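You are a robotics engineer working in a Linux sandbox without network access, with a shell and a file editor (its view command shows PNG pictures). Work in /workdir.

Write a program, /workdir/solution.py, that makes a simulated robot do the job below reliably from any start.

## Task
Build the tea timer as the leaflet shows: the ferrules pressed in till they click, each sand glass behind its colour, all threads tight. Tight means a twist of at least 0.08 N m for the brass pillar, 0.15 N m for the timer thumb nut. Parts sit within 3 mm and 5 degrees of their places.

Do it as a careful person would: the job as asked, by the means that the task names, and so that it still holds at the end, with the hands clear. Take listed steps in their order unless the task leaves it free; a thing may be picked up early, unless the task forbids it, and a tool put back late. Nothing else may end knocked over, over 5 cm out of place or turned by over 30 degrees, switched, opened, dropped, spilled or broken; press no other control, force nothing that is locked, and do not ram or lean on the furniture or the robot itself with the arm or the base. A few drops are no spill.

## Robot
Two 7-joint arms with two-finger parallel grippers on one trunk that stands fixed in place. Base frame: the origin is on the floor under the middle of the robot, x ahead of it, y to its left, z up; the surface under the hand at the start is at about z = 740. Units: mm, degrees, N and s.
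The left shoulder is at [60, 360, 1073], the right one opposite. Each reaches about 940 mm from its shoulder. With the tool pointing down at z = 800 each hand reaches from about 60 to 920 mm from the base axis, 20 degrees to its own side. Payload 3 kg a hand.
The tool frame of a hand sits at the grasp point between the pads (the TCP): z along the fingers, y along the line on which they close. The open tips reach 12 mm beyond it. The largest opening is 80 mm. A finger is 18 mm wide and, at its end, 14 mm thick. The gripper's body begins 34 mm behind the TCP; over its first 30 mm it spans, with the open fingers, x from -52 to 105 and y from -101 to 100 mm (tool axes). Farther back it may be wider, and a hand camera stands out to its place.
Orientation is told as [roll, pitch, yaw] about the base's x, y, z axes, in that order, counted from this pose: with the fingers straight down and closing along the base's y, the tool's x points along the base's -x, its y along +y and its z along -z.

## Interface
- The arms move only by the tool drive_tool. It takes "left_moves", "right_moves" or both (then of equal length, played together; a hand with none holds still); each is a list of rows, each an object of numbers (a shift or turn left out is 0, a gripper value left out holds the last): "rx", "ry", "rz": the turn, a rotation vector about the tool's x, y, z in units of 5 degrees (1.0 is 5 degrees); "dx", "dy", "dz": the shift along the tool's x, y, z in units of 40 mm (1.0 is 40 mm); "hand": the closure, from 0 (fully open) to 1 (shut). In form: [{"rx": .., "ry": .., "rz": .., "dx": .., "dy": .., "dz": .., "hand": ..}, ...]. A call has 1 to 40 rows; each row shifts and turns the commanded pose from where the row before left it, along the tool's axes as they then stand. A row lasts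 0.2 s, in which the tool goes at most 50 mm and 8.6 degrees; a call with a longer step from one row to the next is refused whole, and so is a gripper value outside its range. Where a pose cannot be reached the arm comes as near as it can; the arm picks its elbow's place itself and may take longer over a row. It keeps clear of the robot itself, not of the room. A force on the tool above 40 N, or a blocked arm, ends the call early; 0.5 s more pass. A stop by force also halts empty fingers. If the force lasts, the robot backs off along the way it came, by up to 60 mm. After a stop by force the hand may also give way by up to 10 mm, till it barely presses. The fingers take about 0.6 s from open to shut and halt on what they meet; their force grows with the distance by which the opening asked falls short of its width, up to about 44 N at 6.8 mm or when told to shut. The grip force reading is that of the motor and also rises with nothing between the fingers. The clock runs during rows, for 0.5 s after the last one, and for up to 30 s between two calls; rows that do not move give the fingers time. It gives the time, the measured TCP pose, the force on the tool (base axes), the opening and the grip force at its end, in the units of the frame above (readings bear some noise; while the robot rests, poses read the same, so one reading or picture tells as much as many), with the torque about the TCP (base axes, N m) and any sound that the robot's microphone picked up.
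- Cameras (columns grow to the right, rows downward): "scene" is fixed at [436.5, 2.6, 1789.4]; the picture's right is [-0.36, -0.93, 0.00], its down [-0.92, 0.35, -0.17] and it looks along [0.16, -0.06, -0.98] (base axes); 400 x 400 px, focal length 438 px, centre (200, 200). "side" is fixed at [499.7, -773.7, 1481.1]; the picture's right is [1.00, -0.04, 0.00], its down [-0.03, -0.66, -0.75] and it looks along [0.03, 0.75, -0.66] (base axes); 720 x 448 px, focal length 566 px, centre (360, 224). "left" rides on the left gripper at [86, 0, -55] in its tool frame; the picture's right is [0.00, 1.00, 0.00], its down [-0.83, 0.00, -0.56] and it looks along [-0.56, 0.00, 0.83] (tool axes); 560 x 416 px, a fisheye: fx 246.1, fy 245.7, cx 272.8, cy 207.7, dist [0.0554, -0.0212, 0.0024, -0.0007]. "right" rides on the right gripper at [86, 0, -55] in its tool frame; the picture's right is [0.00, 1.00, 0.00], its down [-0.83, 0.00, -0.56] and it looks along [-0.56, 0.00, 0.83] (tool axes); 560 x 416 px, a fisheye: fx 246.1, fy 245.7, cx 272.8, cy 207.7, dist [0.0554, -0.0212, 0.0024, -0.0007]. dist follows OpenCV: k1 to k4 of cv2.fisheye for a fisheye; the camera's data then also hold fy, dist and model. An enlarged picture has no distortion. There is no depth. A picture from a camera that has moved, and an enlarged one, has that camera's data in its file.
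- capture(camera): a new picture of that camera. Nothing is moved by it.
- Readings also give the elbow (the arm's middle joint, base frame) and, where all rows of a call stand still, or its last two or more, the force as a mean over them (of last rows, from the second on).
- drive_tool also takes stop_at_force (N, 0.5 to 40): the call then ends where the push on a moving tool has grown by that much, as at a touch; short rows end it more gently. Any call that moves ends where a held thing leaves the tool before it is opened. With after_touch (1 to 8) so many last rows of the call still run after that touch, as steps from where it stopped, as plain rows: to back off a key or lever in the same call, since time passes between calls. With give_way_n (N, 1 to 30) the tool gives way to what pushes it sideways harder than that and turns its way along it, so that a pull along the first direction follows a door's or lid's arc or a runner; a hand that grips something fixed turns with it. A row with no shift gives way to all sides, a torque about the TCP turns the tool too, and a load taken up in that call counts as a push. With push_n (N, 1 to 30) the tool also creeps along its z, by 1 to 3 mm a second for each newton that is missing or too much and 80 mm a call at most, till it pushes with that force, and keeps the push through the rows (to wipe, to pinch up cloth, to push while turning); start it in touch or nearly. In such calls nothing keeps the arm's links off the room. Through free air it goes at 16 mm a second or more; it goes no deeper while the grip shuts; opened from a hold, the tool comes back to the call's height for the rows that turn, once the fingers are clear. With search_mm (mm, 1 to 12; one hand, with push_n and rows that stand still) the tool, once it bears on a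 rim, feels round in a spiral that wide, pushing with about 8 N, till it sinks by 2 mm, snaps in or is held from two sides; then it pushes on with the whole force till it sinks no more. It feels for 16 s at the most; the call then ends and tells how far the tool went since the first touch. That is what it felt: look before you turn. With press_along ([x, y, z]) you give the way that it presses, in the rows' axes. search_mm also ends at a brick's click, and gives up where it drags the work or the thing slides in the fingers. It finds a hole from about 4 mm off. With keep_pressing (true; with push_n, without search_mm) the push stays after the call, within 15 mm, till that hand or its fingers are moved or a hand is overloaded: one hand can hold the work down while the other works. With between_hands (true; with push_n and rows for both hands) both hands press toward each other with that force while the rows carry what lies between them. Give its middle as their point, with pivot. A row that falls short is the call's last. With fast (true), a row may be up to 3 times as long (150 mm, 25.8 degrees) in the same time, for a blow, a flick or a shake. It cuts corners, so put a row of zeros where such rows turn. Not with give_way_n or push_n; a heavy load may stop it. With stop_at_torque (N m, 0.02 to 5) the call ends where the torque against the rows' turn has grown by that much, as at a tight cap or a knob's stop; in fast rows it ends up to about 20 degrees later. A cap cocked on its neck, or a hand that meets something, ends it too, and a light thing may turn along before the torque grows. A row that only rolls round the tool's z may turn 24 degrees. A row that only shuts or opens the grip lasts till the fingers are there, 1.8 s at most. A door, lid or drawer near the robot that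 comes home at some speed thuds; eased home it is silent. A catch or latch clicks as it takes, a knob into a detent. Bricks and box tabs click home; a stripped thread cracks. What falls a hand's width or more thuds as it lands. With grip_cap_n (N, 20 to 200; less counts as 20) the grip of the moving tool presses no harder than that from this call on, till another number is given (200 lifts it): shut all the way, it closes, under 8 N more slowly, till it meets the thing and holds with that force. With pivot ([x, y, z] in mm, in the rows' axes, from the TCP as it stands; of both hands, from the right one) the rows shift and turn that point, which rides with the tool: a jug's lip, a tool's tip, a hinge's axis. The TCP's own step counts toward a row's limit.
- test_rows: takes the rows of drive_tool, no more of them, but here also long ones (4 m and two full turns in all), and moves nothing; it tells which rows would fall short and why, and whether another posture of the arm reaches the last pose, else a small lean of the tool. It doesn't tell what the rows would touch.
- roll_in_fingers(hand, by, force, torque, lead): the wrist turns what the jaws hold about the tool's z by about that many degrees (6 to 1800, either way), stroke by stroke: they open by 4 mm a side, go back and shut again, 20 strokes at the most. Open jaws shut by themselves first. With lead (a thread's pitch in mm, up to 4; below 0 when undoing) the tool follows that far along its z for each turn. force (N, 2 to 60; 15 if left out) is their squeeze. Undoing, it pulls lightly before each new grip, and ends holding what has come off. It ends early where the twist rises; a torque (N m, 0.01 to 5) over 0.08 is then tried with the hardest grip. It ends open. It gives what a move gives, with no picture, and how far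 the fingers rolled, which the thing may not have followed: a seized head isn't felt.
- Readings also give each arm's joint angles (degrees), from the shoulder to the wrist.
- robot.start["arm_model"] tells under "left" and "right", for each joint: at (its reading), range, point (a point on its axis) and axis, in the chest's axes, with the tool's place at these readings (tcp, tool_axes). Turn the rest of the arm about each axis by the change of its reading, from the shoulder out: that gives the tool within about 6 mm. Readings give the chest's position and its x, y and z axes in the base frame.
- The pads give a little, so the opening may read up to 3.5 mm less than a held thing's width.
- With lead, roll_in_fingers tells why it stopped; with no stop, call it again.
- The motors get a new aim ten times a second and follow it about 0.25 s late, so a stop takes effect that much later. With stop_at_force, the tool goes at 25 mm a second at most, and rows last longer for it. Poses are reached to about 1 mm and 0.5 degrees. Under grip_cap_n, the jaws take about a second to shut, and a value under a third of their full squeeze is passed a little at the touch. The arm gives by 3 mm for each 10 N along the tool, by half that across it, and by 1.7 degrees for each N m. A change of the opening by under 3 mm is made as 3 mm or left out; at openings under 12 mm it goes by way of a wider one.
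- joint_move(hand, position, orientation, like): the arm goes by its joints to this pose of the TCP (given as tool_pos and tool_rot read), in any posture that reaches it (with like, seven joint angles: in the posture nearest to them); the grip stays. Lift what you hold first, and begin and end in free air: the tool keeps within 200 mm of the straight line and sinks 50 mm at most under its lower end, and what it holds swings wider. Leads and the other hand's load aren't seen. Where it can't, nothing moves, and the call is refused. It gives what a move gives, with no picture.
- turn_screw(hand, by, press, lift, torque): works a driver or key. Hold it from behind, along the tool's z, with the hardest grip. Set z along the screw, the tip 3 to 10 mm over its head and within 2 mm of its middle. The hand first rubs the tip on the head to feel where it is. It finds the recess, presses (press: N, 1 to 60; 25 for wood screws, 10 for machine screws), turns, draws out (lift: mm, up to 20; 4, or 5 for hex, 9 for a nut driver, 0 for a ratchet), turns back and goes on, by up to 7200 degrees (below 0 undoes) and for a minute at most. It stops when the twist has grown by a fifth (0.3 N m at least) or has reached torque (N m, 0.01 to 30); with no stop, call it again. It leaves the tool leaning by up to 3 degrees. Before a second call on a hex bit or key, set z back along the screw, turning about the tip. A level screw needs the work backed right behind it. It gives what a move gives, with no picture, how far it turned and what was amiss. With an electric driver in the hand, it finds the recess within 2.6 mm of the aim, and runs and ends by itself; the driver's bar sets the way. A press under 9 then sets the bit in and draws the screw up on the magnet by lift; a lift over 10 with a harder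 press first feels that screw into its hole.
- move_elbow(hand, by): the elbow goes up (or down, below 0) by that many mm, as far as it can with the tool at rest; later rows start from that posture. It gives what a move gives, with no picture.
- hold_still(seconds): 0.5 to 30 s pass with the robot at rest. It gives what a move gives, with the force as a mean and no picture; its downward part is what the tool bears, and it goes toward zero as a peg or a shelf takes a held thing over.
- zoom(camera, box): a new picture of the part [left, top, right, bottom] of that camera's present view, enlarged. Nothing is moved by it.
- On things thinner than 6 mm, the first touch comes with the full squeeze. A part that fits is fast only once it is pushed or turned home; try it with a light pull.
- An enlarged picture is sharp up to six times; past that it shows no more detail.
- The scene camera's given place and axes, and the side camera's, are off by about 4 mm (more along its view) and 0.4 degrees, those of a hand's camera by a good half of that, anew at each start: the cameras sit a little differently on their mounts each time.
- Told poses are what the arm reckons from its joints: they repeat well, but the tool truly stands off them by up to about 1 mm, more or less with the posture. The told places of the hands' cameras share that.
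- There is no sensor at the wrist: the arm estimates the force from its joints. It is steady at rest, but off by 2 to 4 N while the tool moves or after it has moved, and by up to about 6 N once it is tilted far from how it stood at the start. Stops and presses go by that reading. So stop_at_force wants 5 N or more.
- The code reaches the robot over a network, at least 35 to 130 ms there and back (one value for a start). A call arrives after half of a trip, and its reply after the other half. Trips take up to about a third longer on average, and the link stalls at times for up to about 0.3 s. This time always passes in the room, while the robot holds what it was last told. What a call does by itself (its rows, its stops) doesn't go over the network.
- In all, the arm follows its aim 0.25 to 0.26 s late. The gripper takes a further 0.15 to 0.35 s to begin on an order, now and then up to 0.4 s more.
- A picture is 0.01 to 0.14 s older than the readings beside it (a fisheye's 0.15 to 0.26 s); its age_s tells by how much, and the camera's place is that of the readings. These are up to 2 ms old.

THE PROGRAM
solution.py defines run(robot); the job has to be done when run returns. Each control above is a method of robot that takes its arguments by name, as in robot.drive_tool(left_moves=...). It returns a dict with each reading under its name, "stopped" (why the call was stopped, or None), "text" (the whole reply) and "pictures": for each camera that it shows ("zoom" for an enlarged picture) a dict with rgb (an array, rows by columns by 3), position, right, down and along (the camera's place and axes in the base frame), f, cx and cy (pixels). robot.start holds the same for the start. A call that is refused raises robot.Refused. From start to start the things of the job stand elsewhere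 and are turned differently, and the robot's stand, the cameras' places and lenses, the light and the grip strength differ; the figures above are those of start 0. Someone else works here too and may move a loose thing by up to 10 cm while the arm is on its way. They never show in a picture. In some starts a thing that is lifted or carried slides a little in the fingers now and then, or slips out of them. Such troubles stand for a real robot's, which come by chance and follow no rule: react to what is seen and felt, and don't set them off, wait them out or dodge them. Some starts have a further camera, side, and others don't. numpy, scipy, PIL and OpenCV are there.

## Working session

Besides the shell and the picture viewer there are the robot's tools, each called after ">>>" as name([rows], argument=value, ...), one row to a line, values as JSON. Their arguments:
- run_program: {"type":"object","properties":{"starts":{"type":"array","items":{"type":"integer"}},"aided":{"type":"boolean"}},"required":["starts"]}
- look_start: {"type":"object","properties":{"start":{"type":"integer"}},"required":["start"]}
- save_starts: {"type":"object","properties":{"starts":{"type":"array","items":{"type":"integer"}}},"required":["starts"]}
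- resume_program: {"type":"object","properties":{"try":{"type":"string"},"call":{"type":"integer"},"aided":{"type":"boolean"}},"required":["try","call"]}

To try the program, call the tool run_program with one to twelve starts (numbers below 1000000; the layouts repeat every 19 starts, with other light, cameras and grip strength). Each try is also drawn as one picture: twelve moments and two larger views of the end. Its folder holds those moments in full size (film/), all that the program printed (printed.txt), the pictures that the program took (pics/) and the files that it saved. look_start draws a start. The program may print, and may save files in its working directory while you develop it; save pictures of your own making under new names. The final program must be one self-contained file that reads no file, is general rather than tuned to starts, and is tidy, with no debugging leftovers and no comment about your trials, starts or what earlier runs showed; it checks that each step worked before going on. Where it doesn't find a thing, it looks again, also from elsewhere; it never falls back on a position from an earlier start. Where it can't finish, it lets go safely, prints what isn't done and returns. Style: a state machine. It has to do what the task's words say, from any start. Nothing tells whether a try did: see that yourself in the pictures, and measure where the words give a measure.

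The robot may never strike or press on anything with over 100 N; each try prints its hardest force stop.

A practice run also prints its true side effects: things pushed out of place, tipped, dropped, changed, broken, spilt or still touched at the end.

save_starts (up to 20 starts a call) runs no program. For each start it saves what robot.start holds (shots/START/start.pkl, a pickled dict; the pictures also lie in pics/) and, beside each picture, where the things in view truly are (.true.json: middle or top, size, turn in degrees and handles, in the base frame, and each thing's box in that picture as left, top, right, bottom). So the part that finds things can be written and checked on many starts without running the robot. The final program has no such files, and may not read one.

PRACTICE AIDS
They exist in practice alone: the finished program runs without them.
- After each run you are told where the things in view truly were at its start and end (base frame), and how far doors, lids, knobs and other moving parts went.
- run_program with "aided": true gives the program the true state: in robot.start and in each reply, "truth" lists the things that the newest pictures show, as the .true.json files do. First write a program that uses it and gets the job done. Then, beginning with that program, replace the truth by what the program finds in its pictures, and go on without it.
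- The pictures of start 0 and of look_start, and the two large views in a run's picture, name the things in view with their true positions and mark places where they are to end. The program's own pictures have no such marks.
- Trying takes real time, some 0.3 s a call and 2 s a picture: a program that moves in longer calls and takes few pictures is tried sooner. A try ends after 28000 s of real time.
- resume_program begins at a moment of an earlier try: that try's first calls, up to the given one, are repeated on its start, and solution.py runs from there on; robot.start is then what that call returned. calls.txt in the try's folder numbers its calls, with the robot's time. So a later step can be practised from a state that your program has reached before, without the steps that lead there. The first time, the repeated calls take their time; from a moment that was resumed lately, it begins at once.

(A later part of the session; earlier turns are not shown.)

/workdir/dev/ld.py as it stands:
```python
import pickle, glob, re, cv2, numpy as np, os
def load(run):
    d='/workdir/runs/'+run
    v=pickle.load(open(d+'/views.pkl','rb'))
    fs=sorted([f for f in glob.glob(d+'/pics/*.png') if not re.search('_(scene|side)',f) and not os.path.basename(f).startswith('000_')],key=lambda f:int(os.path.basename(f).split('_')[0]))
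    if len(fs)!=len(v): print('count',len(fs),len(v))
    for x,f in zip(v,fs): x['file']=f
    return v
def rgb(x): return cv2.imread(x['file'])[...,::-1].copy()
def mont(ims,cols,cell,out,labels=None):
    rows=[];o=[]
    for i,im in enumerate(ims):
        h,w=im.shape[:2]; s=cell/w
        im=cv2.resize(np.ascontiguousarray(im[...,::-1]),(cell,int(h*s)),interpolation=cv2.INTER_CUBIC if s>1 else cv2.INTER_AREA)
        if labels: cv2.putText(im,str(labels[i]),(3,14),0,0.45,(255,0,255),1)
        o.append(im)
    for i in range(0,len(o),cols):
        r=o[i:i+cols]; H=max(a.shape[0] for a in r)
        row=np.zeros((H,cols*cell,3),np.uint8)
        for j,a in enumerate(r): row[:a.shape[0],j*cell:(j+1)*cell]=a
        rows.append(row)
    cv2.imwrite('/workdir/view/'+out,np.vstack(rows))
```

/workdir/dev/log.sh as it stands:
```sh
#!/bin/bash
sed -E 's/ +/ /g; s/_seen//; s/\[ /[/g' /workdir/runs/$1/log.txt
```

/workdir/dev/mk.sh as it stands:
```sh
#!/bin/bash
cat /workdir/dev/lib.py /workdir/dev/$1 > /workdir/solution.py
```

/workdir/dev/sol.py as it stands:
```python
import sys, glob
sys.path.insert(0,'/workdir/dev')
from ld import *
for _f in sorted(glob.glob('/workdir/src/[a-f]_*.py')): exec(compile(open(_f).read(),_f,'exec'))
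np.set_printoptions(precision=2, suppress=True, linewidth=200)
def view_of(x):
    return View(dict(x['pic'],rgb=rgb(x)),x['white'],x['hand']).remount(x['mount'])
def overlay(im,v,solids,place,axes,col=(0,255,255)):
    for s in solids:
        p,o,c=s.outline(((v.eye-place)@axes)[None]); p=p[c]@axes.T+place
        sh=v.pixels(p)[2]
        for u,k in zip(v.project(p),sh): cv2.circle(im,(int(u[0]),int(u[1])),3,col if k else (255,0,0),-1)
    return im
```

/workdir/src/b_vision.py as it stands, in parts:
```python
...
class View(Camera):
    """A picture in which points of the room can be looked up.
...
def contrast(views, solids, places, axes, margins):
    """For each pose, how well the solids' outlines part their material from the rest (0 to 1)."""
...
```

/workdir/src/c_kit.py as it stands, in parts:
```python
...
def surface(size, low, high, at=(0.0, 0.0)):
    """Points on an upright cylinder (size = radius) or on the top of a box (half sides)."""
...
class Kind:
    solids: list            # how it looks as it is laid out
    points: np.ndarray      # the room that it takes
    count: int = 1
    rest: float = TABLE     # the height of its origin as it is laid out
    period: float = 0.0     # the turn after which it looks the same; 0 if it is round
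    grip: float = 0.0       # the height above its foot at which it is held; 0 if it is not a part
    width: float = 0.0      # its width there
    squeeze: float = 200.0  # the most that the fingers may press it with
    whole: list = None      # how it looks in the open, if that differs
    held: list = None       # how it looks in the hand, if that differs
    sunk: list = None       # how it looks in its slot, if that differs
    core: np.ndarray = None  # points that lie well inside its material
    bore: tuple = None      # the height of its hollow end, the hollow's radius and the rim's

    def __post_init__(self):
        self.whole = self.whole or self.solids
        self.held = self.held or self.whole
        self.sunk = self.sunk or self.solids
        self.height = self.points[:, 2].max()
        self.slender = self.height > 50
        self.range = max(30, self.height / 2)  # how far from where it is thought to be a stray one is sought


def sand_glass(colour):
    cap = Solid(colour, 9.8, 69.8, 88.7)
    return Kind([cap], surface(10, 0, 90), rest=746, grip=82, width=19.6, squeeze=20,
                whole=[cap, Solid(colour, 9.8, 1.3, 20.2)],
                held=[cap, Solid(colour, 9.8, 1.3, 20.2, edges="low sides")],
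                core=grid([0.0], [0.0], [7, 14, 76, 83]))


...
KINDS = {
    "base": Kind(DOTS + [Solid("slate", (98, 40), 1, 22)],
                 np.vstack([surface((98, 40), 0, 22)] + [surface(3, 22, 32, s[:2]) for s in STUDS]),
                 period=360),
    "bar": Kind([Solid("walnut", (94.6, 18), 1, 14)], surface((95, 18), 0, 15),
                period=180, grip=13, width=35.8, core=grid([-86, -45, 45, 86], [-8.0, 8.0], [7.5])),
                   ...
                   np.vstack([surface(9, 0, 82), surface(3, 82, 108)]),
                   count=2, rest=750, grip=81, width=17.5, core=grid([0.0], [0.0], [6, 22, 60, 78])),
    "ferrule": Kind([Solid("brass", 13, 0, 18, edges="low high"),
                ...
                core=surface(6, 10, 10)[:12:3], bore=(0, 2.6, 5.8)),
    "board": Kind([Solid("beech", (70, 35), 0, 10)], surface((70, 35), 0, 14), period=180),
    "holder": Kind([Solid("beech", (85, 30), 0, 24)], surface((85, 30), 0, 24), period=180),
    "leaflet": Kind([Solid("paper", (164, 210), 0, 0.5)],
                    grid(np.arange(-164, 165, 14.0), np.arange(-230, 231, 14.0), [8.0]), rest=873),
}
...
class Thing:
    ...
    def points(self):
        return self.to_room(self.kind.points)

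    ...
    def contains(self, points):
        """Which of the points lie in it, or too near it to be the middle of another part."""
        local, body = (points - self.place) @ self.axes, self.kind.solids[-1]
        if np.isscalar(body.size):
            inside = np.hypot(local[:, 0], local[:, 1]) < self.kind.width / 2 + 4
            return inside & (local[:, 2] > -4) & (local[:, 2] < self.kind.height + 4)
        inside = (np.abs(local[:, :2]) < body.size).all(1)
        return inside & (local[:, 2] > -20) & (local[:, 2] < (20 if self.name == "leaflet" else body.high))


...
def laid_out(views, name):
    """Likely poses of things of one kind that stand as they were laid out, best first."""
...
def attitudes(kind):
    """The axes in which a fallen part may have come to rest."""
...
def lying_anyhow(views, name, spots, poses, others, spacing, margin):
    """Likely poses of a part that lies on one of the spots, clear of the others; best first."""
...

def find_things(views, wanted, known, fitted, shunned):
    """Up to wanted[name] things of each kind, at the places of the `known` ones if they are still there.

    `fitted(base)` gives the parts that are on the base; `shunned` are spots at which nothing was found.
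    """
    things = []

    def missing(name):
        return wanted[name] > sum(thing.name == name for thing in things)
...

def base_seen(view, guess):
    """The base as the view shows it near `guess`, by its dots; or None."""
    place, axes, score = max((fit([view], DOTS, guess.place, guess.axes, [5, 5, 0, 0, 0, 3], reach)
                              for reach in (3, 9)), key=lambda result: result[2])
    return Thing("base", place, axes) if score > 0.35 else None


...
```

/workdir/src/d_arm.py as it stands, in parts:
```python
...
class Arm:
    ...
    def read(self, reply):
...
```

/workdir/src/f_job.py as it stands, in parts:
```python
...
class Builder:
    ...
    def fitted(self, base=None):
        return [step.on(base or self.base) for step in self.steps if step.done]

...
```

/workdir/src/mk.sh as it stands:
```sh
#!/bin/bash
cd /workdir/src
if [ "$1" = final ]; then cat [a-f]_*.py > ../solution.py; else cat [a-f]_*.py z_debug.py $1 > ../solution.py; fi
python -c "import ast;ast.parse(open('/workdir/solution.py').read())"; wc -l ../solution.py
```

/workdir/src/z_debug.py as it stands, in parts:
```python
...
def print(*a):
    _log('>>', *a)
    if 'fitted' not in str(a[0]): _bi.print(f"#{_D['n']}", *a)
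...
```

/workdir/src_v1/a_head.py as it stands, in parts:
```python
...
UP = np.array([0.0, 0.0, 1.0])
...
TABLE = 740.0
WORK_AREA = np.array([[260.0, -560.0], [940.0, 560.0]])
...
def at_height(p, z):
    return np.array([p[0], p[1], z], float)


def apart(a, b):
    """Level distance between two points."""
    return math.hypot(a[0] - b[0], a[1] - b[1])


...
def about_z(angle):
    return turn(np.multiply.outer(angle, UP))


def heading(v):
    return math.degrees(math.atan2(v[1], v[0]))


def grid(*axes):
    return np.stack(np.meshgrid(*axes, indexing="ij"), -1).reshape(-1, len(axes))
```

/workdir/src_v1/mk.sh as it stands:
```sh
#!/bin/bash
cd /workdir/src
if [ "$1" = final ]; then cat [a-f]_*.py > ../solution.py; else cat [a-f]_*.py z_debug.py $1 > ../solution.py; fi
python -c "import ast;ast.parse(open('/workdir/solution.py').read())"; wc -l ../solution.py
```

```bash
cd /workdir; ls runs/015_start2/pics | head -12 | tr '\n' ' '; cat runs/015_start2/pics/00[0-9]_scene.json | head -c 600; echo
cat >> dev/sol.py <<'E'
import json
def tname(t):
    n=t['name'].split(); return n[0]+' glass' if n[-1]=='glass' else n[-1]
def surveys(run):
    """lists of (views, truth, info)"""
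    V=load(run); d='/workdir/runs/'+run
    sc=sorted([f for f in glob.glob(d+'/pics/*_scene.png') if not os.path.basename(f).startswith('000_')],key=lambda f:int(os.path.basename(f).split('_')[0]))
    S=[x for x in V if x['caller']=='survey']
    for k,f in enumerate(sc):
        xs=S[6*k:6*k+6]
        if len(xs)<6: break
        j=json.load(open(f[:-4]+'.json')); j['rgb']=cv2.imread(f)[...,::-1].copy()
        T={(t['name'],tuple(t['centre'])):t for x in xs for t in x['truth']}
        yield [View(j)]+[view_of(x) for x in xs], list(T.values()), xs
E
cat > dev/sv1.py <<'E'
exec(open('/workdir/dev/sol.py').read())
for s in (2,8,20,25):
  for k,(views,T,xs) in enumerate(surveys(f'015_start{s}')):
    for name in ('pillar','ferrule','green glass','red glass','yellow glass','nut'):
        c=laid_out(views,name)
        for t in T:
            if tname(t)!=name: continue
            m=[(round(apart(p,t['centre'])),round(float(sc),2)) for p,a,sc in c if apart(p,t['centre'])<12]
            if not m or m[0][1]<(0.57 if name=='ferrule' else 0.48):
                p=at_height(t['centre'],KINDS[name].rest)
                print(s,k,name,t['centre'],m,[round(float(contrast([v],KINDS[name].solids,p[None],np.eye(3),(3.5,))[0]),2) for v in views])
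E
python dev/sv1.py
```

```text
000_left.json 000_left.png 000_right.json 000_right.png 000_scene.json 000_scene.png 000_side.json 000_side.png 003_scene.json 003_scene.png 006_right.json 006_right.png {"position": [387.0, 148.3, 1734.6], "right": [-0.517, -0.856, 0.0], "down": [-0.8062, 0.487, -0.3361], "along": [0.2877, -0.1738, -0.9418], "f": 397.5, "cx": 200.0, "cy": 200.0, "age_s": 0.078}{"position": [387.0, 148.3, 1734.6], "right": [-0.517, -0.856, 0.0], "down": [-0.8062, 0.487, -0.3361], "along": [0.2877, -0.1738, -0.9418], "f": 397.5, "cx": 200.0, "cy": 200.0, "age_s": 0.084}
2 0 ferrule [535.0, -2.0, 749.0] [(2, 0.54)] [0.27, 0.64, 0.69, 0.98, 0.55, 0.25, 0.13]
25 2 ferrule [534.0, -39.0, 749.0] [(3, 0.55)] [0.0, 0.98, 0.97, 0.55, 0.93, 0.97, 0.0]
```

```bash
cd /workdir; cat > dev/sv2.py <<'E'
exec(open('/workdir/dev/sol.py').read())
import collections
R=collections.defaultdict(list)
for s in (2,8,20,22,7,25):
  for k,(views,T,xs) in enumerate(surveys(f'015_start{s}')):
    if k>4: break
    for name in KINDS:
        if name=='leaflet': continue
        c=laid_out(views,name)
        tr=[t for t in T if tname(t)==name]
        good=[max([sc for p,a,sc in c if apart(p,t['centre'])<14],default=0) for t in tr]
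        bad=[(round(float(sc),2),tname(min(T,key=lambda t:apart(p,t['centre'])))) for p,a,sc in c if all(apart(p,t['centre'])>=14 for t in tr)]
        err=[min(apart(p,t['centre']) for p,a,sc in c) for t in tr]
        R[name].append((min(good,default=9),max(bad,default=(0,'')),max(err,default=0)))
for n,r in R.items():
    print(n,'true min',np.sort([x[0] for x in r])[:4],'false max',sorted([x[1] for x in r])[-3:],'least lead %.2f'%min(x[0]-x[1][0] for x in r),'err %.1f'%max(x[2] for x in r))
E
python dev/sv2.py
```

```text
base true min [0.74 0.75 0.75 0.76] false max [(0.29, 'base'), (0.3, 'base'), (0.33, 'base')] least lead 0.50 err 6.1
bar true min [0.6  0.6  0.65 0.65] false max [(0.42, 'bar'), (0.42, 'bar'), (0.42, 'bar')] least lead 0.26 err 5.0
pillar true min [0.5  0.52 0.54 0.55] false max [(0.32, 'pillar'), (0.32, 'pillar'), (0.37, 'nut')] least lead 0.23 err 5.7
ferrule true min [0.54 0.55 0.61 0.69] false max [(0.49, 'nut'), (0.49, 'nut'), (0.5, 'nut')] least lead 0.13 err 4.6
green glass true min [0.58 0.77 0.8  0.81] false max [(0.3, 'caddy'), (0.31, 'caddy'), (0.34, 'caddy')] least lead 0.46 err 6.6
red glass true min [0.58 0.76 0.77 0.84] false max [(0.16, 'base'), (0.17, 'red glass'), (0.18, 'red glass')] least lead 0.58 err 6.1
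yellow glass true min [0.58 0.74 0.8  0.81] false max [(0.58, 'ferrule'), (0.59, 'ferrule'), (0.59, 'ferrule')] least lead 0.09 err 4.5
nut true min [0.62 0.66 0.67 0.67] false max [(0.86, 'ferrule'), (0.87, 'ferrule'), (0.89, 'ferrule')] least lead -0.20 err 5.1
board true min [0.49 0.5  0.51 0.53] false max [(0.46, 'green glass'), (0.48, 'green glass'), (0.48, 'green glass')] least lead 0.24 err 5.9
holder true min [0. 0. 0. 0.] false max [(0.54, 'board'), (0.54, 'board'), (0.57, 'pillar')] least lead -0.29 err 383.7
```

```bash
cd /workdir/src; python - <<'E'
s=open('c_kit.py').read()
a=s.index('def find_things('); b=s.index('def base_seen(')
s=s[:a]+'''def stand_under(name, things):
    """The board or the holder, from the row of parts on it, if they all still stand there; as `laid_out` gives it."""
    row = np.array([thing.place for thing in things if thing.kind.stand == name and not thing.examined])
    if len(row) < sum(kind.count for kind in KINDS.values() if kind.stand == name):
        return []
    span = max((a - b for a, b in itertools.combinations(row, 2)), key=np.linalg.norm)
    return [(at_height(row.mean(0), TABLE), about_z(heading(span)), 1.0)] if np.linalg.norm(span) < 125 else []


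def find_things(views, wanted, known, fitted, shunned):
    """Up to wanted[name] things of each kind, at the places of the `known` ones if they are still there.

    `fitted(base)` gives the parts that are on the base; `shunned` are spots at which nothing was found.
    """
    things = []

    def missing(name):
        return wanted[name] > sum(thing.name == name for thing in things)

    def taken():
        return things + [part for thing in things if thing.name == "base" for part in fitted(thing)]

    def trust(place, score):
        return score - 0.15 * sum(apart(place, spot) < 20 for spot in shunned)

    def free(name, place):
        rivals = [t for t in taken() if t.name != KINDS[name].stand and t.kind.stand != name]
        return all(np.linalg.norm((t.points() - place)[:, :2], axis=1).min() > 14 for t in rivals)

    nudges = grid([-3, 0, 3], [-3, 0, 3], [0.0])
    for thing in known:
        if missing(thing.name) and thing.name != "leaflet":
            score = contrast(views, thing.kind.solids, thing.place + nudges, thing.axes, (3.5,)).max()
            if thing.unsure or score > thing.kind.likely:
                things.append(thing)
    for name, kind in KINDS.items():
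        if missing(name):
            stand = name in ("board", "holder") and stand_under(name, things)
            for place, axes, score in stand or laid_out(views, name):
                if missing(name) and trust(place, score) > kind.likely and free(name, place):
                    things.append(Thing(name, place, axes, unsure=bool(known and kind.bore)))
    things += [thing for thing in known if missing(thing.name) and not thing.kind.grip and thing.name != "base"]
    for name, kind in KINDS.items():
        if kind.grip and missing(name):
            pitch = 7.0 if kind.period else 5.0
            spots = grid(*[np.arange(low, high, pitch) for low, high in WORK_AREA.T], np.arange(747, 885, pitch))
            found = lying_anyhow(views, name, spots, np.eye(3)[None] if kind.bore else attitudes(kind), taken(), 25, 4.0)
            place, axes, score = max(found, key=lambda f: trust(f[0], f[2]), default=(UP, None, 0))
            if trust(place, score) > 0.15:
                things.append(Thing(name, place, axes, unsure=True))
    return things


'''+s[b:]
s=s.replace('''    bore: tuple = None      # the height of its hollow end, the hollow's radius and the rim's
''','''    bore: tuple = None      # the height of its hollow end, the hollow's radius and the rim's
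    stand: str = None       # what it is laid out on, if not on the table
    likely: float = 0.42    # the least contrast at which it counts as seen from above
''')
s=s.replace("grip=82, width=19.6, squeeze=20,","grip=82, width=19.6, squeeze=20, stand=\"holder\",")
s=s.replace("count=2, rest=750, grip=81, width=17.5, core=grid([0.0], [0.0], [6, 22, 60, 78])),","count=2, rest=750, grip=81, width=17.5, stand=\"board\", likely=0.4,\n                   core=grid([0.0], [0.0], [6, 22, 60, 78])),")
s=s.replace("surface((70, 35), 0, 14), period=180),","surface((70, 35), 0, 14), period=180, likely=0.3),")
s=s.replace("surface((85, 30), 0, 24), period=180),","surface((85, 30), 0, 24), period=180, likely=0.3),")
s=s.replace("[8.0]), rest=873),","[8.0]), rest=873, likely=0.25),")
s=s.replace("return inside & (local[:, 2] > -4) & (local[:, 2] < self.kind.height + 4)","return inside & (local[:, 2] > -4) & (local[:, 2] < self.kind.height + (4 if self.fallen else 14))")
open('c_kit.py','w').write(s)
E
cd ..; cat > dev/sv3.py <<'E'
exec(open('/workdir/dev/sol.py').read())
import time
for s in (2,8,20,22,7,25):
  known=[]; out=[]
  for k,(views,T,xs) in enumerate(surveys(f'015_start{s}')):
    if k>5: break
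    for kn in ([],known) if known else ([],):
        th=find_things(views,{n:kk.count for n,kk in KINDS.items()},kn,lambda b:[],[])
        bad=[(t.name,t.place.round(),t.unsure) for t in th if t.name!='leaflet' and (t.unsure or min([apart(t.place,x['centre']) for x in T if tname(x)==t.name],default=0)>8)]
        if len(th)!=15 or bad: out.append((k,bool(kn),len(th),bad))
    known=th
  print(s,out)
E
python dev/sv3.py
```

```text
2 []
8 []
20 []
22 []
7 []
25 []
```

```bash
cd /workdir; src/mk.sh ../dev/drop.py
```

```text
1718 ../solution.py
```

>>> run_program(starts=[2,20,22], aided=true)

```text
start 2: the program ran to its end; ended at 1594 s after 810 calls; force stops 2, the hardest at 44 N; side effects: timer bar is still touched; picture: runs/016_start2/film.png
truly, at the start (base frame, mm): timer base middle [732.0, -83.0, 756.0], turned 149.0 degrees; green sand glass middle [762.0, 198.0, 791.0], turned -115.0 degrees; yellow sand glass middle [739.0, 148.0, 791.0], turned -115.0 degrees; red sand glass middle [786.0, 248.0, 791.0], turned -115.0 degrees; walnut bar middle [484.0, -185.0, 747.0], turned -21.0 degrees; brass pillar middle [767.0, -298.0, 804.0], turned -109.0 degrees; timer thumb nut middle [493.0, -62.0, 748.0], turned -18.0 degrees; brass pillar middle [741.0, -373.0, 804.0], turned -109.0 degrees; timer thumb nut middle [605.0, -384.0, 748.0], turned -118.0 degrees; brass ferrule middle [535.0, -2.0, 749.0], turned -126.0 degrees; brass ferrule middle [506.0, 151.0, 749.0], turned 89.0 degrees; brass ferrule middle [636.0, 86.0, 749.0], turned -70.0 degrees; pillar board middle [754.0, -335.0, 750.0], turned -109.0 degrees; glass holder middle [762.0, 198.0, 752.0], turned -115.0 degrees
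truly, at the end (base frame, mm): timer base middle [731.0, -83.0, 756.0], turned 148.0 degrees; green sand glass middle [759.0, -108.0, 804.0], turned -63.0 degrees; yellow sand glass middle [728.0, -88.0, 804.0], turned -141.0 degrees; red sand glass middle [696.0, -69.0, 804.0], turned -121.0 degrees; walnut bar middle [700.0, -136.0, 910.0], turned 149.0 degrees; brass pillar middle [794.0, -129.0, 816.0], turned -95.0 degrees; timer thumb nut middle [493.0, -62.0, 748.0], turned -18.0 degrees; brass pillar middle [661.0, -47.0, 816.0], turned -80.0 degrees; timer thumb nut middle [605.0, -384.0, 748.0], turned -118.0 degrees; brass ferrule middle [696.0, -69.0, 764.0], turned 138.0 degrees; brass ferrule middle [759.0, -107.0, 764.0], turned -168.0 degrees; brass ferrule middle [728.0, -88.0, 764.0], turned 163.0 degrees; pillar board middle [754.0, -336.0, 750.0], turned -109.0 degrees; leaflet middle [985.0, -56.0, 873.0], turned -85.0 degrees; glass holder middle [762.0, 198.0, 752.0], turned -115.0 degrees
#385 align: the base is not where it was
#443 align: the base is not where it was
#501 align: the base is not where it was
#559 align: the base is not where it was
#623 align: the base is not where it was
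#688 align: the base is not where it was
#747 align: the base is not where it was
#806 align: the base is not where it was
#807 recover: there is no room to set the part down
#808 recover: there is no room to set the part down
#809 recover: there is no room to set the part down
#809 not done: bar, nut, nut
#810 finish: there is no room to set the part down
#810 END t=1594 undone 3 surveys 8 mem 251MB

start 20: the program ran to its end; ended at 682 s after 392 calls; force stops 0; side effects: none; picture: runs/016_start20/film.png
truly, at the start (base frame, mm): timer base middle [505.0, -101.0, 756.0], turned 0.0 degrees; green sand glass middle [734.0, 99.0, 791.0], turned -100.0 degrees; yellow sand glass middle [725.0, 45.0, 791.0], turned -100.0 degrees; red sand glass middle [743.0, 153.0, 791.0], turned -100.0 degrees; walnut bar middle [749.0, -89.0, 747.0], turned -178.0 degrees; brass pillar middle [763.0, -234.0, 804.0], turned -88.0 degrees; timer thumb nut middle [637.0, -164.0, 748.0], turned 90.0 degrees; brass pillar middle [766.0, -314.0, 804.0], turned -88.0 degrees; timer thumb nut middle [513.0, -310.0, 748.0], turned 158.0 degrees; brass ferrule middle [672.0, -24.0, 749.0], turned -133.0 degrees; brass ferrule middle [542.0, 140.0, 749.0], turned -169.0 degrees; brass ferrule middle [653.0, 276.0, 749.0], turned -87.0 degrees; glass holder middle [734.0, 99.0, 752.0], turned -100.0 degrees; pillar board middle [764.0, -274.0, 750.0], turned -88.0 degrees
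truly, at the end (base frame, mm): timer base middle [505.0, -101.0, 756.0], turned 0.0 degrees; green sand glass middle [734.0, 99.0, 791.0], turned -100.0 degrees; yellow sand glass middle [725.0, 45.0, 791.0], turned -100.0 degrees; red sand glass middle [743.0, 153.0, 791.0], turned -100.0 degrees; walnut bar middle [749.0, -89.0, 747.0], turned -178.0 degrees; brass pillar middle [521.0, -258.0, 794.0], turned -88.0 degrees; timer thumb nut middle [637.0, -164.0, 748.0], turned 90.0 degrees; brass pillar middle [766.0, -314.0, 804.0], turned -88.0 degrees; timer thumb nut middle [502.0, 179.0, 748.0], turned -147.0 degrees; brass ferrule middle [672.0, -24.0, 749.0], turned -133.0 degrees; brass ferrule middle [420.0, 61.0, 749.0], turned -160.0 degrees; brass ferrule middle [653.0, 276.0, 749.0], turned -87.0 degrees
#87 align: TEST DROP ferrule
#144 TEST OK ferrule
#154 grasp: the part slipped out of the right hand
#204 align: TEST DROP nut
#262 TEST OK nut
#275 align: TEST DROP pillar
#319 TEST OK pillar
#331 align: TEST DROP nut
#387 TEST OK nut
#387 the tea timer is built
#392 END t=682 undone 0 surveys 6 mem 248MB

start 22: the program ran to its end; ended at 653 s after 360 calls; force stops 0; side effects: none; picture: runs/016_start22/film.png
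truly, at the start (base frame, mm): timer base middle [575.0, -41.0, 756.0], turned -12.0 degrees; green sand glass middle [686.0, 163.0, 791.0], turned -77.0 degrees; yellow sand glass middle [698.0, 110.0, 791.0], turned -77.0 degrees; red sand glass middle [673.0, 217.0, 791.0], turned -77.0 degrees; walnut bar middle [388.0, -198.0, 747.0], turned -2.0 degrees; brass pillar middle [650.0, -167.0, 804.0], turned -83.0 degrees; timer thumb nut middle [754.0, -161.0, 748.0], turned 9.0 degrees; brass pillar middle [661.0, -246.0, 804.0], turned -83.0 degrees; timer thumb nut middle [641.0, -328.0, 748.0], turned -27.0 degrees; brass ferrule middle [598.0, 50.0, 749.0], turned -93.0 degrees; brass ferrule middle [544.0, 163.0, 749.0], turned -8.0 degrees; brass ferrule middle [581.0, 309.0, 749.0], turned -63.0 degrees; pillar board middle [655.0, -207.0, 750.0], turned -83.0 degrees; glass holder middle [686.0, 163.0, 752.0], turned -77.0 degrees; leaflet middle [905.0, 84.0, 873.0], turned -88.0 degrees
truly, at the end (base frame, mm): timer base middle [575.0, -41.0, 756.0], turned -12.0 degrees; green sand glass middle [520.0, -321.0, 785.0], turned 152.0 degrees; yellow sand glass middle [698.0, 110.0, 791.0], turned -77.0 degrees; red sand glass middle [673.0, 217.0, 791.0], turned -77.0 degrees; walnut bar middle [421.0, -161.0, 747.0], turned -30.0 degrees; brass pillar middle [420.0, 119.0, 794.0], turned -52.0 degrees; timer thumb nut middle [754.0, -161.0, 748.0], turned 9.0 degrees; brass pillar middle [661.0, -246.0, 804.0], turned -83.0 degrees; timer thumb nut middle [641.0, -328.0, 748.0], turned -27.0 degrees; brass ferrule middle [598.0, 50.0, 749.0], turned -93.0 degrees; brass ferrule middle [420.0, 239.0, 749.0], turned -4.0 degrees; brass ferrule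 middle [581.0, 309.0, 749.0], turned -63.0 degrees; caddy middle [450.0, -880.0, 775.0], turned 0.0 degrees
#87 align: TEST DROP pillar
#131 TEST OK pillar
#144 align: TEST DROP green glass
#231 TEST OK green glass
#243 align: TEST DROP ferrule
#300 TEST OK ferrule
#312 align: TEST DROP bar
#355 TEST OK bar
#355 the tea timer is built
#360 END t=653 undone 0 surveys 5 mem 275MB
```

```bash
cd /workdir; dev/log.sh 016_start2 | sed -E 's/ TRUE\[([-0-9.]+), ([-0-9.]+), ([-0-9.]+)\]/ T(\1,\2,\3)/; s/ yaw[-0-9.]+//; s/ (lean 0 )?hd [-0-9.]+//' | grep -v -E 'choose: [A-Z]|calibrate: [A-Z]|^>> .* fitted' | awk '/#386/{exit} {print}' | cut -c1-190
```

```text
/workdir/runs/016_start2
 #23 31s survey: base(738,-85) bar(484,-187) pilla(743,-371) pilla(768,-296) ferru(508,150) ferru(638,86) ferru(535,-1) green(767,195) red g(791,245) yello(744,149) nut(606,-385) nut(496,-64
 #49 calibrate: [1.05 2.05 2.28 -0.06 0.21 -0.02] rms 0.18 [732.7 -81.93] 149.8 T(732.0,-83.0,756.0) z740.0 tilt0
 #76 calibrate: [-0.14 -1.21 2.46 -0.01 0.06 0.03] rms 0.18 [732.34 -82.1 ] 149.5 T(732.0,-83.0,756.0) z740.0 tilt0
 #76 127s choose: pillar -78.0 right cost 2 angles [0. 0. 25.] open 32
 #80 standing: pillar mid[767.15 -297.64 803.83] z749.8 T(767.0,-298.0,804.0) z750.0 tilt0 sc0.82
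 #88 base: [731.92 -81.92] 149.60 sc0.94 T(732.0,-83.0,756.0) z740.0
 #90 held: foot [-0.43 0. 81.27] -> [-0.76 0.2 80.78] turn [-0.29 -0.01 -0. ] gap 17.4 mid[796.68 -126.33 957.42] sc0.86,0.90 T(796.0,-127.0,957.0) z903.0 tilt1
 #93 base: [732. -81.48] 149.58 sc0.89 T(732.0,-83.0,756.0) z740.0
 #98 158s bring: miss [-0.92 0.57 -0.23] off [0.91 0.58] lean 0.4
 #99 161 drive p[795.7, -127.5, 847.0] F[0.4, 1.1, 3.1] gap 17.4 TOUCH row 9 
 #100 162s insert: INSPECT
 #105 base: [731.54 -82.01] 149.35 sc0.86 T(732.0,-83.0,756.0) z740.0
 #105 sunk: pillar mid[795.79 -127.48 820.37] z766.4 T(796.0,-128.0,820.0) z766.0 tilt0 sc0.86
 #105 166s inspect: SCREW right
 #109 234 roll_ p[794.2, -129.1, 844.0] F[-0.5, 2.0, 0.8] gap 28.6 1030.0 
 #110 278 roll_ p[794.2, -128.6, 843.8] F[0.7, 1.0, 0.2] gap 28.6 389.0 TIGHT 
 #115 base: [730.54 -82.35] 148.62 sc0.86 T(731.0,-83.0,756.0) z740.0
 #115 sunk: pillar mid[794.33 -128.61 816.06] z762.1 T(794.0,-129.0,816.0) z762.0 tilt0 sc0.86
 #115 283s inspect: CHOOSE right
 #115 283s choose: pillar 78.0 right cost 0 angles [0. 0. 20.] open 32
 #119 standing: pillar mid[741.02 -373.08 803.82] z749.8 T(741.0,-373.0,804.0) z750.0 tilt0 sc0.80
 #127 base: [731.63 -82.57] 148.65 sc0.95 T(731.0,-83.0,756.0) z740.0
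 #129 held: foot [-0.07 0. 81.38] -> [-0.73 -0.24 80.48] turn [0.19 -0.13 0. ] gap 17.2 mid[660.96 -46.19 959.42] sc0.88,0.90 T(661.0,-46.0,959.0) z905.0 tilt0
 #132 base: [732. -82.71] 148.44 sc0.98 T(731.0,-83.0,756.0) z740.0
 #135 311s bring: miss [0.03 -0.01 0.28] off [-0.03 -0.01] lean 0.3
 #136 313 drive p[661.5, -47.1, 847.1] F[1.0, 2.7, 1.2] gap 17.2 TOUCH row 9 
 #137 315s insert: INSPECT
 #142 base: [732.09 -82.4 ] 148.57 sc0.92 T(731.0,-83.0,756.0) z740.0
 #142 sunk: pillar mid[662.33 -46.79 819.6 ] z765.6 T(662.0,-47.0,820.0) z766.0 tilt0 sc0.92
 #142 318s inspect: SCREW right
 #146 386 roll_ p[661.1, -47.2, 844.0] F[0.5, 1.1, 0.2] gap 28.6 1050.0 
 #147 431 roll_ p[661.1, -47.0, 843.4] F[0.2, 1.2, 2.3] gap 28.6 395.0 TIGHT 
 #152 base: [731.43 -82.15] 148.51 sc0.91 T(731.0,-83.0,756.0) z740.0
 #152 sunk: pillar mid[661.78 -46.56 815.28] z761.3 T(661.0,-47.0,816.0) z762.0 tilt0 sc0.91
 #152 435s inspect: CHOOSE right
 #152 435s choose: ferrule -37 right cost 28 angles [0. 0. 70.] open 40
 #156 standing: ferrule mid[506.33 151.77 749.57] z740.6 T(506.0,151.0,749.0) z740.0 tilt0 sc0.80
 #164 base: [730.84 -82.26] 148.66 sc1.00 T(731.0,-83.0,756.0) z740.0
 #166 held: foot [0.18 -0. 19.94] -> [1.35 -0.39 19.83] turn [0.06 0.3 -0. ] gap 25.9 mid[759.5 -107.07 909.66] sc0.87,0.87 T(759.0,-107.0,909.0) z900.0 tilt0
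 #169 base: [730.45 -81.31] 148.21 sc0.71 T(731.0,-83.0,756.0) z740.0
 #174 468s bring: miss [0.11 0.55 0.54] off [-0.11 0.55] lean 0.1
 #175 470 drive p[758.0, -106.9, 780.1] F[4.1, -0.4, 2.0] gap 25.9 TOUCH row 6 
 #177 473s insert: INSPECT
 #182 base: [730.68 -81.7 ] 148.59 sc0.97 T(731.0,-83.0,756.0) z740.0
 #182 sunk: ferrule mid[759.28 -106.2 765.98] z757.0 T(759.0,-107.0,765.0) z756.0 tilt0 sc0.97
 #182 480s inspect: PRESS right
 #186 488 drive p[760.1, -106.4, 786.8] F[-0.2, 0.4, 3.5] gap 0.0 TOUCH row 13 
 #188 492 drive p[759.2, -106.5, 785.7] F[0.5, -0.2, 3.1] gap 0.0 TOUCH row 12 ['heard: snap']
 #194 base: [730.82 -81.84] 148.57 sc0.99 T(731.0,-83.0,756.0) z740.0
 #194 sunk: ferrule mid[759.43 -106.43 764.44] z755.4 T(759.0,-107.0,764.0) z755.0 tilt0 sc0.99
 #194 500s inspect: CHOOSE right
 #194 500s choose: ferrule 0 right cost 12 angles [0. 0. 60.] open 40
 #199 standing: ferrule mid[636.13 86.23 749.63] z740.6 T(636.0,86.0,749.0) z740.0 tilt0 sc0.79
 #207 base: [731.08 -82.16] 148.45 sc0.93 T(731.0,-83.0,756.0) z740.0
 #209 held: foot [-0.17 0. 20.07] -> [0.69 0.01 20.12] turn [0. 0.74 -0. ] gap 25.9 mid[728.03 -85.55 912.58] sc0.82,0.83 T(728.0,-86.0,912.0) z903.0 tilt0
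 #212 base: [731.16 -82.49] 148.83 sc0.96 T(731.0,-83.0,756.0) z740.0
 #217 536s bring: miss [0.3 -0.07 -0.38] off [-0.3 -0.08] lean 0.1
 #218 538 drive p[728.3, -87.9, 777.3] F[1.6, 0.0, 3.0] gap 25.9 TOUCH row 9 
 #219 539s insert: INSPECT
 #224 base: [731.24 -82.21] 148.37 sc0.92 T(731.0,-83.0,756.0) z740.0
 #224 sunk: ferrule mid[727.97 -87.43 766.47] z757.5 T(728.0,-88.0,765.0) z756.0 tilt0 sc0.92
 #224 547s inspect: PRESS right
 #228 555 drive p[729.3, -87.7, 786.9] F[-0.1, -0.4, 2.6] gap 0.0 TOUCH row 12 
 #230 559 drive p[729.4, -87.5, 786.8] F[-0.5, 0.5, 6.2] gap 7.2 stopped in row 12 (right hand): the force on the tool passed its limit at 40 N (the readings are from after the stop); the co
 #232 562 drive p[729.9, -87.2, 785.5] F[0.7, -0.4, 4.4] gap 0.0 stopped in row 5 (right hand): the force on the tool passed its limit at 44 N (the readings are from after the stop); the com
 #238 base: [731.32 -82.11] 148.34 sc0.91 T(731.0,-83.0,756.0) z740.0
 #238 sunk: ferrule mid[728.05 -87.43 764.94] z755.9 T(728.0,-88.0,764.0) z755.0 tilt0 sc0.91
 #238 569s inspect: CHOOSE right
 #238 569s choose: ferrule 37 right cost 28 angles [0. 0. 40.] open 40
 #243 standing: ferrule mid[535.31 -1.46 749.57] z740.6 T(535.0,-2.0,749.0) z740.0 tilt0 sc0.81
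 #251 base: [731.31 -82.29] 148.69 sc0.93 T(731.0,-83.0,756.0) z740.0
 #253 held: foot [-0.65 0. 20.33] -> [0.01 0.33 20.01] turn [-0.06 0.64 0. ] gap 25.9 mid[696.25 -66.82 912.8 ] sc0.89,0.84 T(696.0,-67.0,912.0) z903.0 tilt0
 #256 base: [731.07 -82.27] 148.45 sc0.67 T(731.0,-83.0,756.0) z740.0
 #261 603s bring: miss [0.11 0.45 0.2 ] off [-0.11 0.45] lean 0.3
 #262 605 drive p[696.3, -68.0, 777.4] F[1.5, 0.4, 3.1] gap 25.9 TOUCH row 8 
 #263 607s insert: INSPECT
 #268 base: [731.41 -82.17] 148.73 sc0.92 T(731.0,-83.0,756.0) z740.0
 #268 sunk: ferrule mid[696.6 -68.02 765.97] z757.0 T(696.0,-68.0,765.0) z756.0 tilt0 sc0.92
 #268 613s inspect: PRESS right
 #272 621 drive p[696.6, -68.5, 786.7] F[0.5, -0.6, 5.2] gap 0.0 TOUCH row 12 
 #274 625 drive p[696.7, -67.7, 785.6] F[-0.2, 0.4, -0.3] gap 0.0 TOUCH row 12 ['heard: snap']
 #280 base: [731.32 -82.28] 148.69 sc0.95 T(731.0,-83.0,756.0) z740.0
 #280 sunk: ferrule mid[696.41 -68.08 764.79] z755.8 T(696.0,-69.0,764.0) z755.0 tilt0 sc0.95
 #280 632s inspect: CHOOSE right
 #280 632s choose: green glass -37 left cost 9 angles [0. -22. -105.] open 34
 #286 standing: green glass mid[762.66 197.7 791.42] z746.4 T(762.0,198.0,791.0) z746.0 tilt0 sc0.96
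 #294 base: [730.3 -82.83] 148.12 sc0.89 T(731.0,-83.0,756.0) z740.0
 #296 held: foot [30.78 0. 75.88] -> [30.62 0.71 76.31] turn [-0.12 -0.08 0. ] gap 19.6 mid[759.93 -106.4 947.78] sc0.83,0.82 T(760.0,-107.0,948.0) z903.0 tilt0
 #299 base: [730.94 -82.63] 148.79 sc0.91 T(731.0,-83.0,756.0) z740.0
 #304 669s bring: miss [0.06 0.78 -0.22] off [-0.14 0.78] lean 0.2
 #306 674s insert: INSPECT
 #312 base: [730.72 -81.76] 148.65 sc0.77 T(731.0,-83.0,756.0) z740.0
 #312 sunk: green glass mid[759.67 -106.63 805.03] z760.0 lean 1 T(759.0,-108.0,804.0) z759.0 tilt0 sc0.80
 #312 687s inspect: CHOOSE right
 #312 687s choose: yellow glass 0 left cost 5 angles [0. -12. -30.] open 34
 #318 standing: yellow glass mid[739.32 148.62 791.31] z746.3 T(739.0,148.0,791.0) z746.0 tilt0 sc0.99
 #326 base: [730.93 -82.51] 148.84 sc0.94 T(731.0,-83.0,756.0) z740.0
 #328 held: foot [18.03 -0. 80.91] -> [18.62 0.78 80.33] turn [-0.14 0.65 -0. ] gap 19.9 mid[728.4 -86.24 947.55] sc0.74,0.78 T(728.0,-87.0,947.0) z902.0 tilt0
 #331 base: [731.35 -82.62] 148.85 sc0.93 T(731.0,-83.0,756.0) z740.0
 #336 726s bring: miss [0.1 0.49 0.14] off [-0.07 0.49] lean 0.4
 #337 729 drive p[728.8, -88.6, 841.8] F[-0.5, 0.4, 1.8] gap 19.9 TOUCH row 14 
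 #338 731s insert: INSPECT
 #344 base: [731.43 -81.99] 148.63 sc0.88 T(731.0,-83.0,756.0) z740.0
 #344 sunk: yellow glass mid[728.08 -86.98 805.31] z760.3 T(728.0,-88.0,804.0) z759.0 tilt0 sc0.97
 #344 743s inspect: CHOOSE right
 #344 743s choose: red glass 37 left cost 2 angles [0. 0. -30.] open 34
 #350 standing: red glass mid[786.49 247.98 791.34] z746.3 T(786.0,248.0,791.0) z746.0 tilt0 sc0.99
 #358 base: [731.24 -82.47] 148.77 sc0.95 T(731.0,-83.0,756.0) z740.0
 #360 held: foot [0.24 0. 82.06] -> [0.8 0.25 81.86] turn [0.16 0.12 -0. ] gap 19.9 mid[696.33 -66.82 947.54] sc0.85,0.85 T(696.0,-67.0,947.0) z902.0 tilt0
 #363 base: [731.65 -82.11] 148.78 sc0.98 T(731.0,-83.0,756.0) z740.0
 #365 778s bring: miss [0.07 0.04 0.36] off [-0.07 0.04] lean 0.1
 #366 782 drive p[697.0, -69.1, 841.5] F[-0.4, 1.3, 0.1] gap 19.9 TOUCH row 14 
 #367 783s insert: INSPECT
 #373 base: [731.29 -82.24] 148.62 sc0.92 T(731.0,-83.0,756.0) z740.0
 #373 sunk: red glass mid[696.26 -68.03 805.28] z760.3 T(696.0,-69.0,804.0) z759.0 tilt0 sc0.92
 #373 795s inspect: CHOOSE right
 #373 795s choose: bar 0 right cost 4 angles [0. 0. -18.4] open 50
 #377 standing: bar mid[483.29 -184.64 747.61] z740.1 T(484.0,-185.0,747.0) z740.0 tilt0 sc0.94
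 #385 base: None sc0.30 T(731.0,-83.0,756.0) z740.0
>> align: the base is not where it was
 #390 832 drive p[420.4, 39.8, 753.6] F[-0.7, 0.4, 1.8] gap 35.8 TOUCH row 16 
 #392 835s set_down: [420. 40. 740.] [-0.2 -0.2 29.7]
 #417 870s survey: base(731,-82) nut(606,-385) nut(496,-64) board(755,-333) holde(767,196) bar(420,40,748,l0?) leafl(990,-60)
 #429 examine_views: bar mid[420.89 40.39 747.62] z740.1 T(421.0,40.0,747.0) z740.0 tilt0 sc0.62
 #429 891s choose: bar 0 right cost 4 angles [0.05 -0.2 30.41] open 50
 #435 standing: bar mid[420.62 40.15 747.67] z740.2 T(421.0,40.0,747.0) z740.0 tilt0 sc0.85
 #443 base: None sc0.31 T(731.0,-83.0,756.0) z740.0
>> align: the base is not where it was
 #448 940 drive p[419.5, 39.8, 753.2] F[-1.9, -1.2, 4.6] gap 35.6 TOUCH row 15 
 #450 943s set_down: [420. 40. 740.] [0.1 -0.2 30.1]
 #475 978s survey: base(731,-82) nut(606,-385) nut(496,-64) board(755,-333) holde(767,196) bar(420,40,748,l0?) leafl(990,-60)
 #487 examine_views: bar mid[420.19 39.78 747.33] z739.8 T(420.0,39.0,747.0) z740.0 tilt0 sc0.62
 #487 1000s choose: bar 0 right cost 4 angles [0.02 -0.01 30.09] open 50
 #493 standing: bar mid[419.82 39.45 747.35] z739.8 T(420.0,39.0,747.0) z740.0 tilt0 sc0.70
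 #501 base: None sc0.31 T(731.0,-83.0,756.0) z740.0
>> align: the base is not where it was
 #506 1050 drive p[419.4, 39.8, 753.4] F[-1.6, 0.5, 2.5] gap 35.8 TOUCH row 14 
 #508 1053s set_down: [420. 40. 740.] [0.1 -0.1 30. ]
 #533 1087s survey: base(731,-82) nut(606,-385) nut(496,-64) board(755,-333) holde(767,196) bar(420,40,748,l0?) leafl(990,-60)
 #545 examine_views: bar mid[419.67 40.33 747.25] z739.7 lean 1 T(420.0,40.0,747.0) z740.0 tilt0 sc0.60
 #545 1107s choose: bar 0 right cost 4 angles [-0.01 -0.53 30.18] open 50
 #551 standing: bar mid[419.63 40.19 747.24] z739.7 lean 1 T(420.0,40.0,747.0) z740.0 tilt0 sc0.83
 #559 base: None sc0.26 T(731.0,-83.0,756.0) z740.0
>> align: the base is not where it was
 #564 1156 drive p[420.1, 41.1, 752.9] F[-1.3, 0.7, 1.3] gap 35.6 TOUCH row 15 
 #566 1158s set_down: [420. 40. 740.] [0. 0. 30.1]
 #591 1195s survey: base(731,-82) nut(606,-385) nut(496,-64) board(755,-333) holde(767,196) bar(420,40,748,l0?) leafl(990,-60)
 #604 examine_views: bar mid[420.61 41.35 747.41] z739.9 lean 1 T(420.0,41.0,747.0) z740.0 tilt0 sc0.58
 #604 1216s choose: bar 0 right cost 6 angles [0.61 0.53 30.44] open 50
 #610 standing: bar mid[420.22 41.39 747.36] z739.9 lean 1 T(420.0,41.0,747.0) z740.0 tilt0 sc0.66
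 #618 base: [731.77 -81.75] 148.98 sc0.36 T(731.0,-83.0,756.0) z740.0
 #620 held: foot [-24.79 0. 13.32] -> [-24.55 0.02 13.46] turn [0. -0.56 0.1 ] gap 35.6 mid[699.19 -134.23 910.55] sc0.56,0.52 T(699.0,-134.0,911.0) z903.0 tilt1
 #623 base: None sc0.33 T(731.0,-83.0,756.0) z740.0
>> align: the base is not where it was
 #629 1269 drive p[398.3, 28.3, 753.6] F[-1.3, -0.3, 1.5] gap 35.6 TOUCH row 16 
 #631 1272s set_down: [420. 40. 740.] [0.3 0.6 30.5]
 #656 1307s survey: base(732,-82) nut(606,-385) nut(496,-64) board(755,-333) holde(767,196) bar(420,40,748,l0?) leafl(990,-60)
 #669 examine_views: bar mid[419.02 40.64 747.32] z739.8 lean 1 T(419.0,40.0,747.0) z740.0 tilt0 sc0.58
 #669 1329s choose: bar 0 right cost 6 angles [-0.44 0.24 210.89] open 50
 #675 standing: bar mid[419.35 40.57 747.33] z739.8 lean 1 T(419.0,40.0,747.0) z740.0 tilt0 sc0.75
 #683 base: [731.45 -81.52] 148.93 sc0.39 T(731.0,-83.0,756.0) z740.0
 #685 held: foot [-24.55 0. 13.09] -> [-26. 0.15 15.17] turn [-0.01 0.21 0.05] gap 35.6 mid[701.37 -133.71 909.19] sc0.43,0.63 T(701.0,-134.0,911.0) z903.0 tilt1
 #688 base: None sc0.28 T(731.0,-83.0,756.0) z740.0
>> align: the base is not where it was
 #694 1388 drive p[397.0, 27.6, 753.2] F[-1.7, 0.2, 2.3] gap 35.6 TOUCH row 16 
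 #696 1391s set_down: [420. 40. 740.] [-0.2 0. 29.9]
 #721 1426s survey: base(731,-82) nut(606,-385) nut(496,-64) board(755,-333) holde(767,196) bar(420,40,748,l0?) leafl(990,-60)
 #733 examine_views: bar mid[418.92 40.28 747.3 ] z739.8 lean 1 T(419.0,40.0,747.0) z740.0 tilt0 sc0.60
 #733 1448s choose: bar 0 right cost 4 angles [-0.03 -0.61 29.89] open 50
 #739 standing: bar mid[418.63 39.97 747.1 ] z739.6 lean 1 T(419.0,40.0,747.0) z740.0 tilt0 sc0.90
 #747 base: None sc0.24 T(731.0,-83.0,756.0) z740.0
>> align: the base is not where it was
 #752 1495 drive p[420.7, 39.8, 752.7] F[-0.3, -1.4, 0.0] gap 35.6 TOUCH row 16 
 #754 1498s set_down: [420. 40. 740.] [-0.1 -0.3 29.8]
 #779 1533s survey: base(731,-82) nut(606,-385) nut(496,-64) board(755,-333) holde(767,196) bar(420,40,748,l0?) leafl(990,-60)
 #792 examine_views: bar mid[422.18 40.92 747.45] z740.0 T(422.0,40.0,747.0) z740.0 tilt0 sc0.57
 #792 1554s choose: bar 0 right cost 4 angles [0.15 0.28 30.12] open 50
 #798 standing: bar mid[421.32 40.28 747.5 ] z740.0 T(422.0,40.0,747.0) z740.0 tilt0 sc0.60
 #806 base: None sc0.30 T(731.0,-83.0,756.0) z740.0
>> align: the base is not where it was
>> recover: there is no room to set the part down
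>> recover: there is no room to set the part down
>> recover: there is no room to set the part down
>> not done: bar, nut, nut
>> finish: there is no room to set the part down
>> END t=1594 undone 3 surveys 8 mem 251MB
```

```bash
cd /workdir; cat > dev/b1.py <<'E'
exec(open('/workdir/dev/sol.py').read())
V=load('016_start2'); ims=[]
for x in V:
    if x['n'] in (385,620,685):
        v=view_of(x); im=rgb(x)
        if x['n']!=385:
            tcp,tool,_=v.hand; overlay(im,v,KINDS['bar'].held,tcp+tool@x['hold'][0],tool@x['hold'][1])
        ims.append(im)
for x in load('016_start22'):
    if x['caller']=='measure_hold' and x['step'][0]=='bar':
        v=view_of(x); im=rgb(x); tcp,tool,_=v.hand; overlay(im,v,KINDS['bar'].held,tcp+tool@x['hold'][0],tool@x['hold'][1]); ims.append(im)
mont(ims,2,480,'a.png'); print(len(ims))
E
python dev/b1.py
```

```text
4
```

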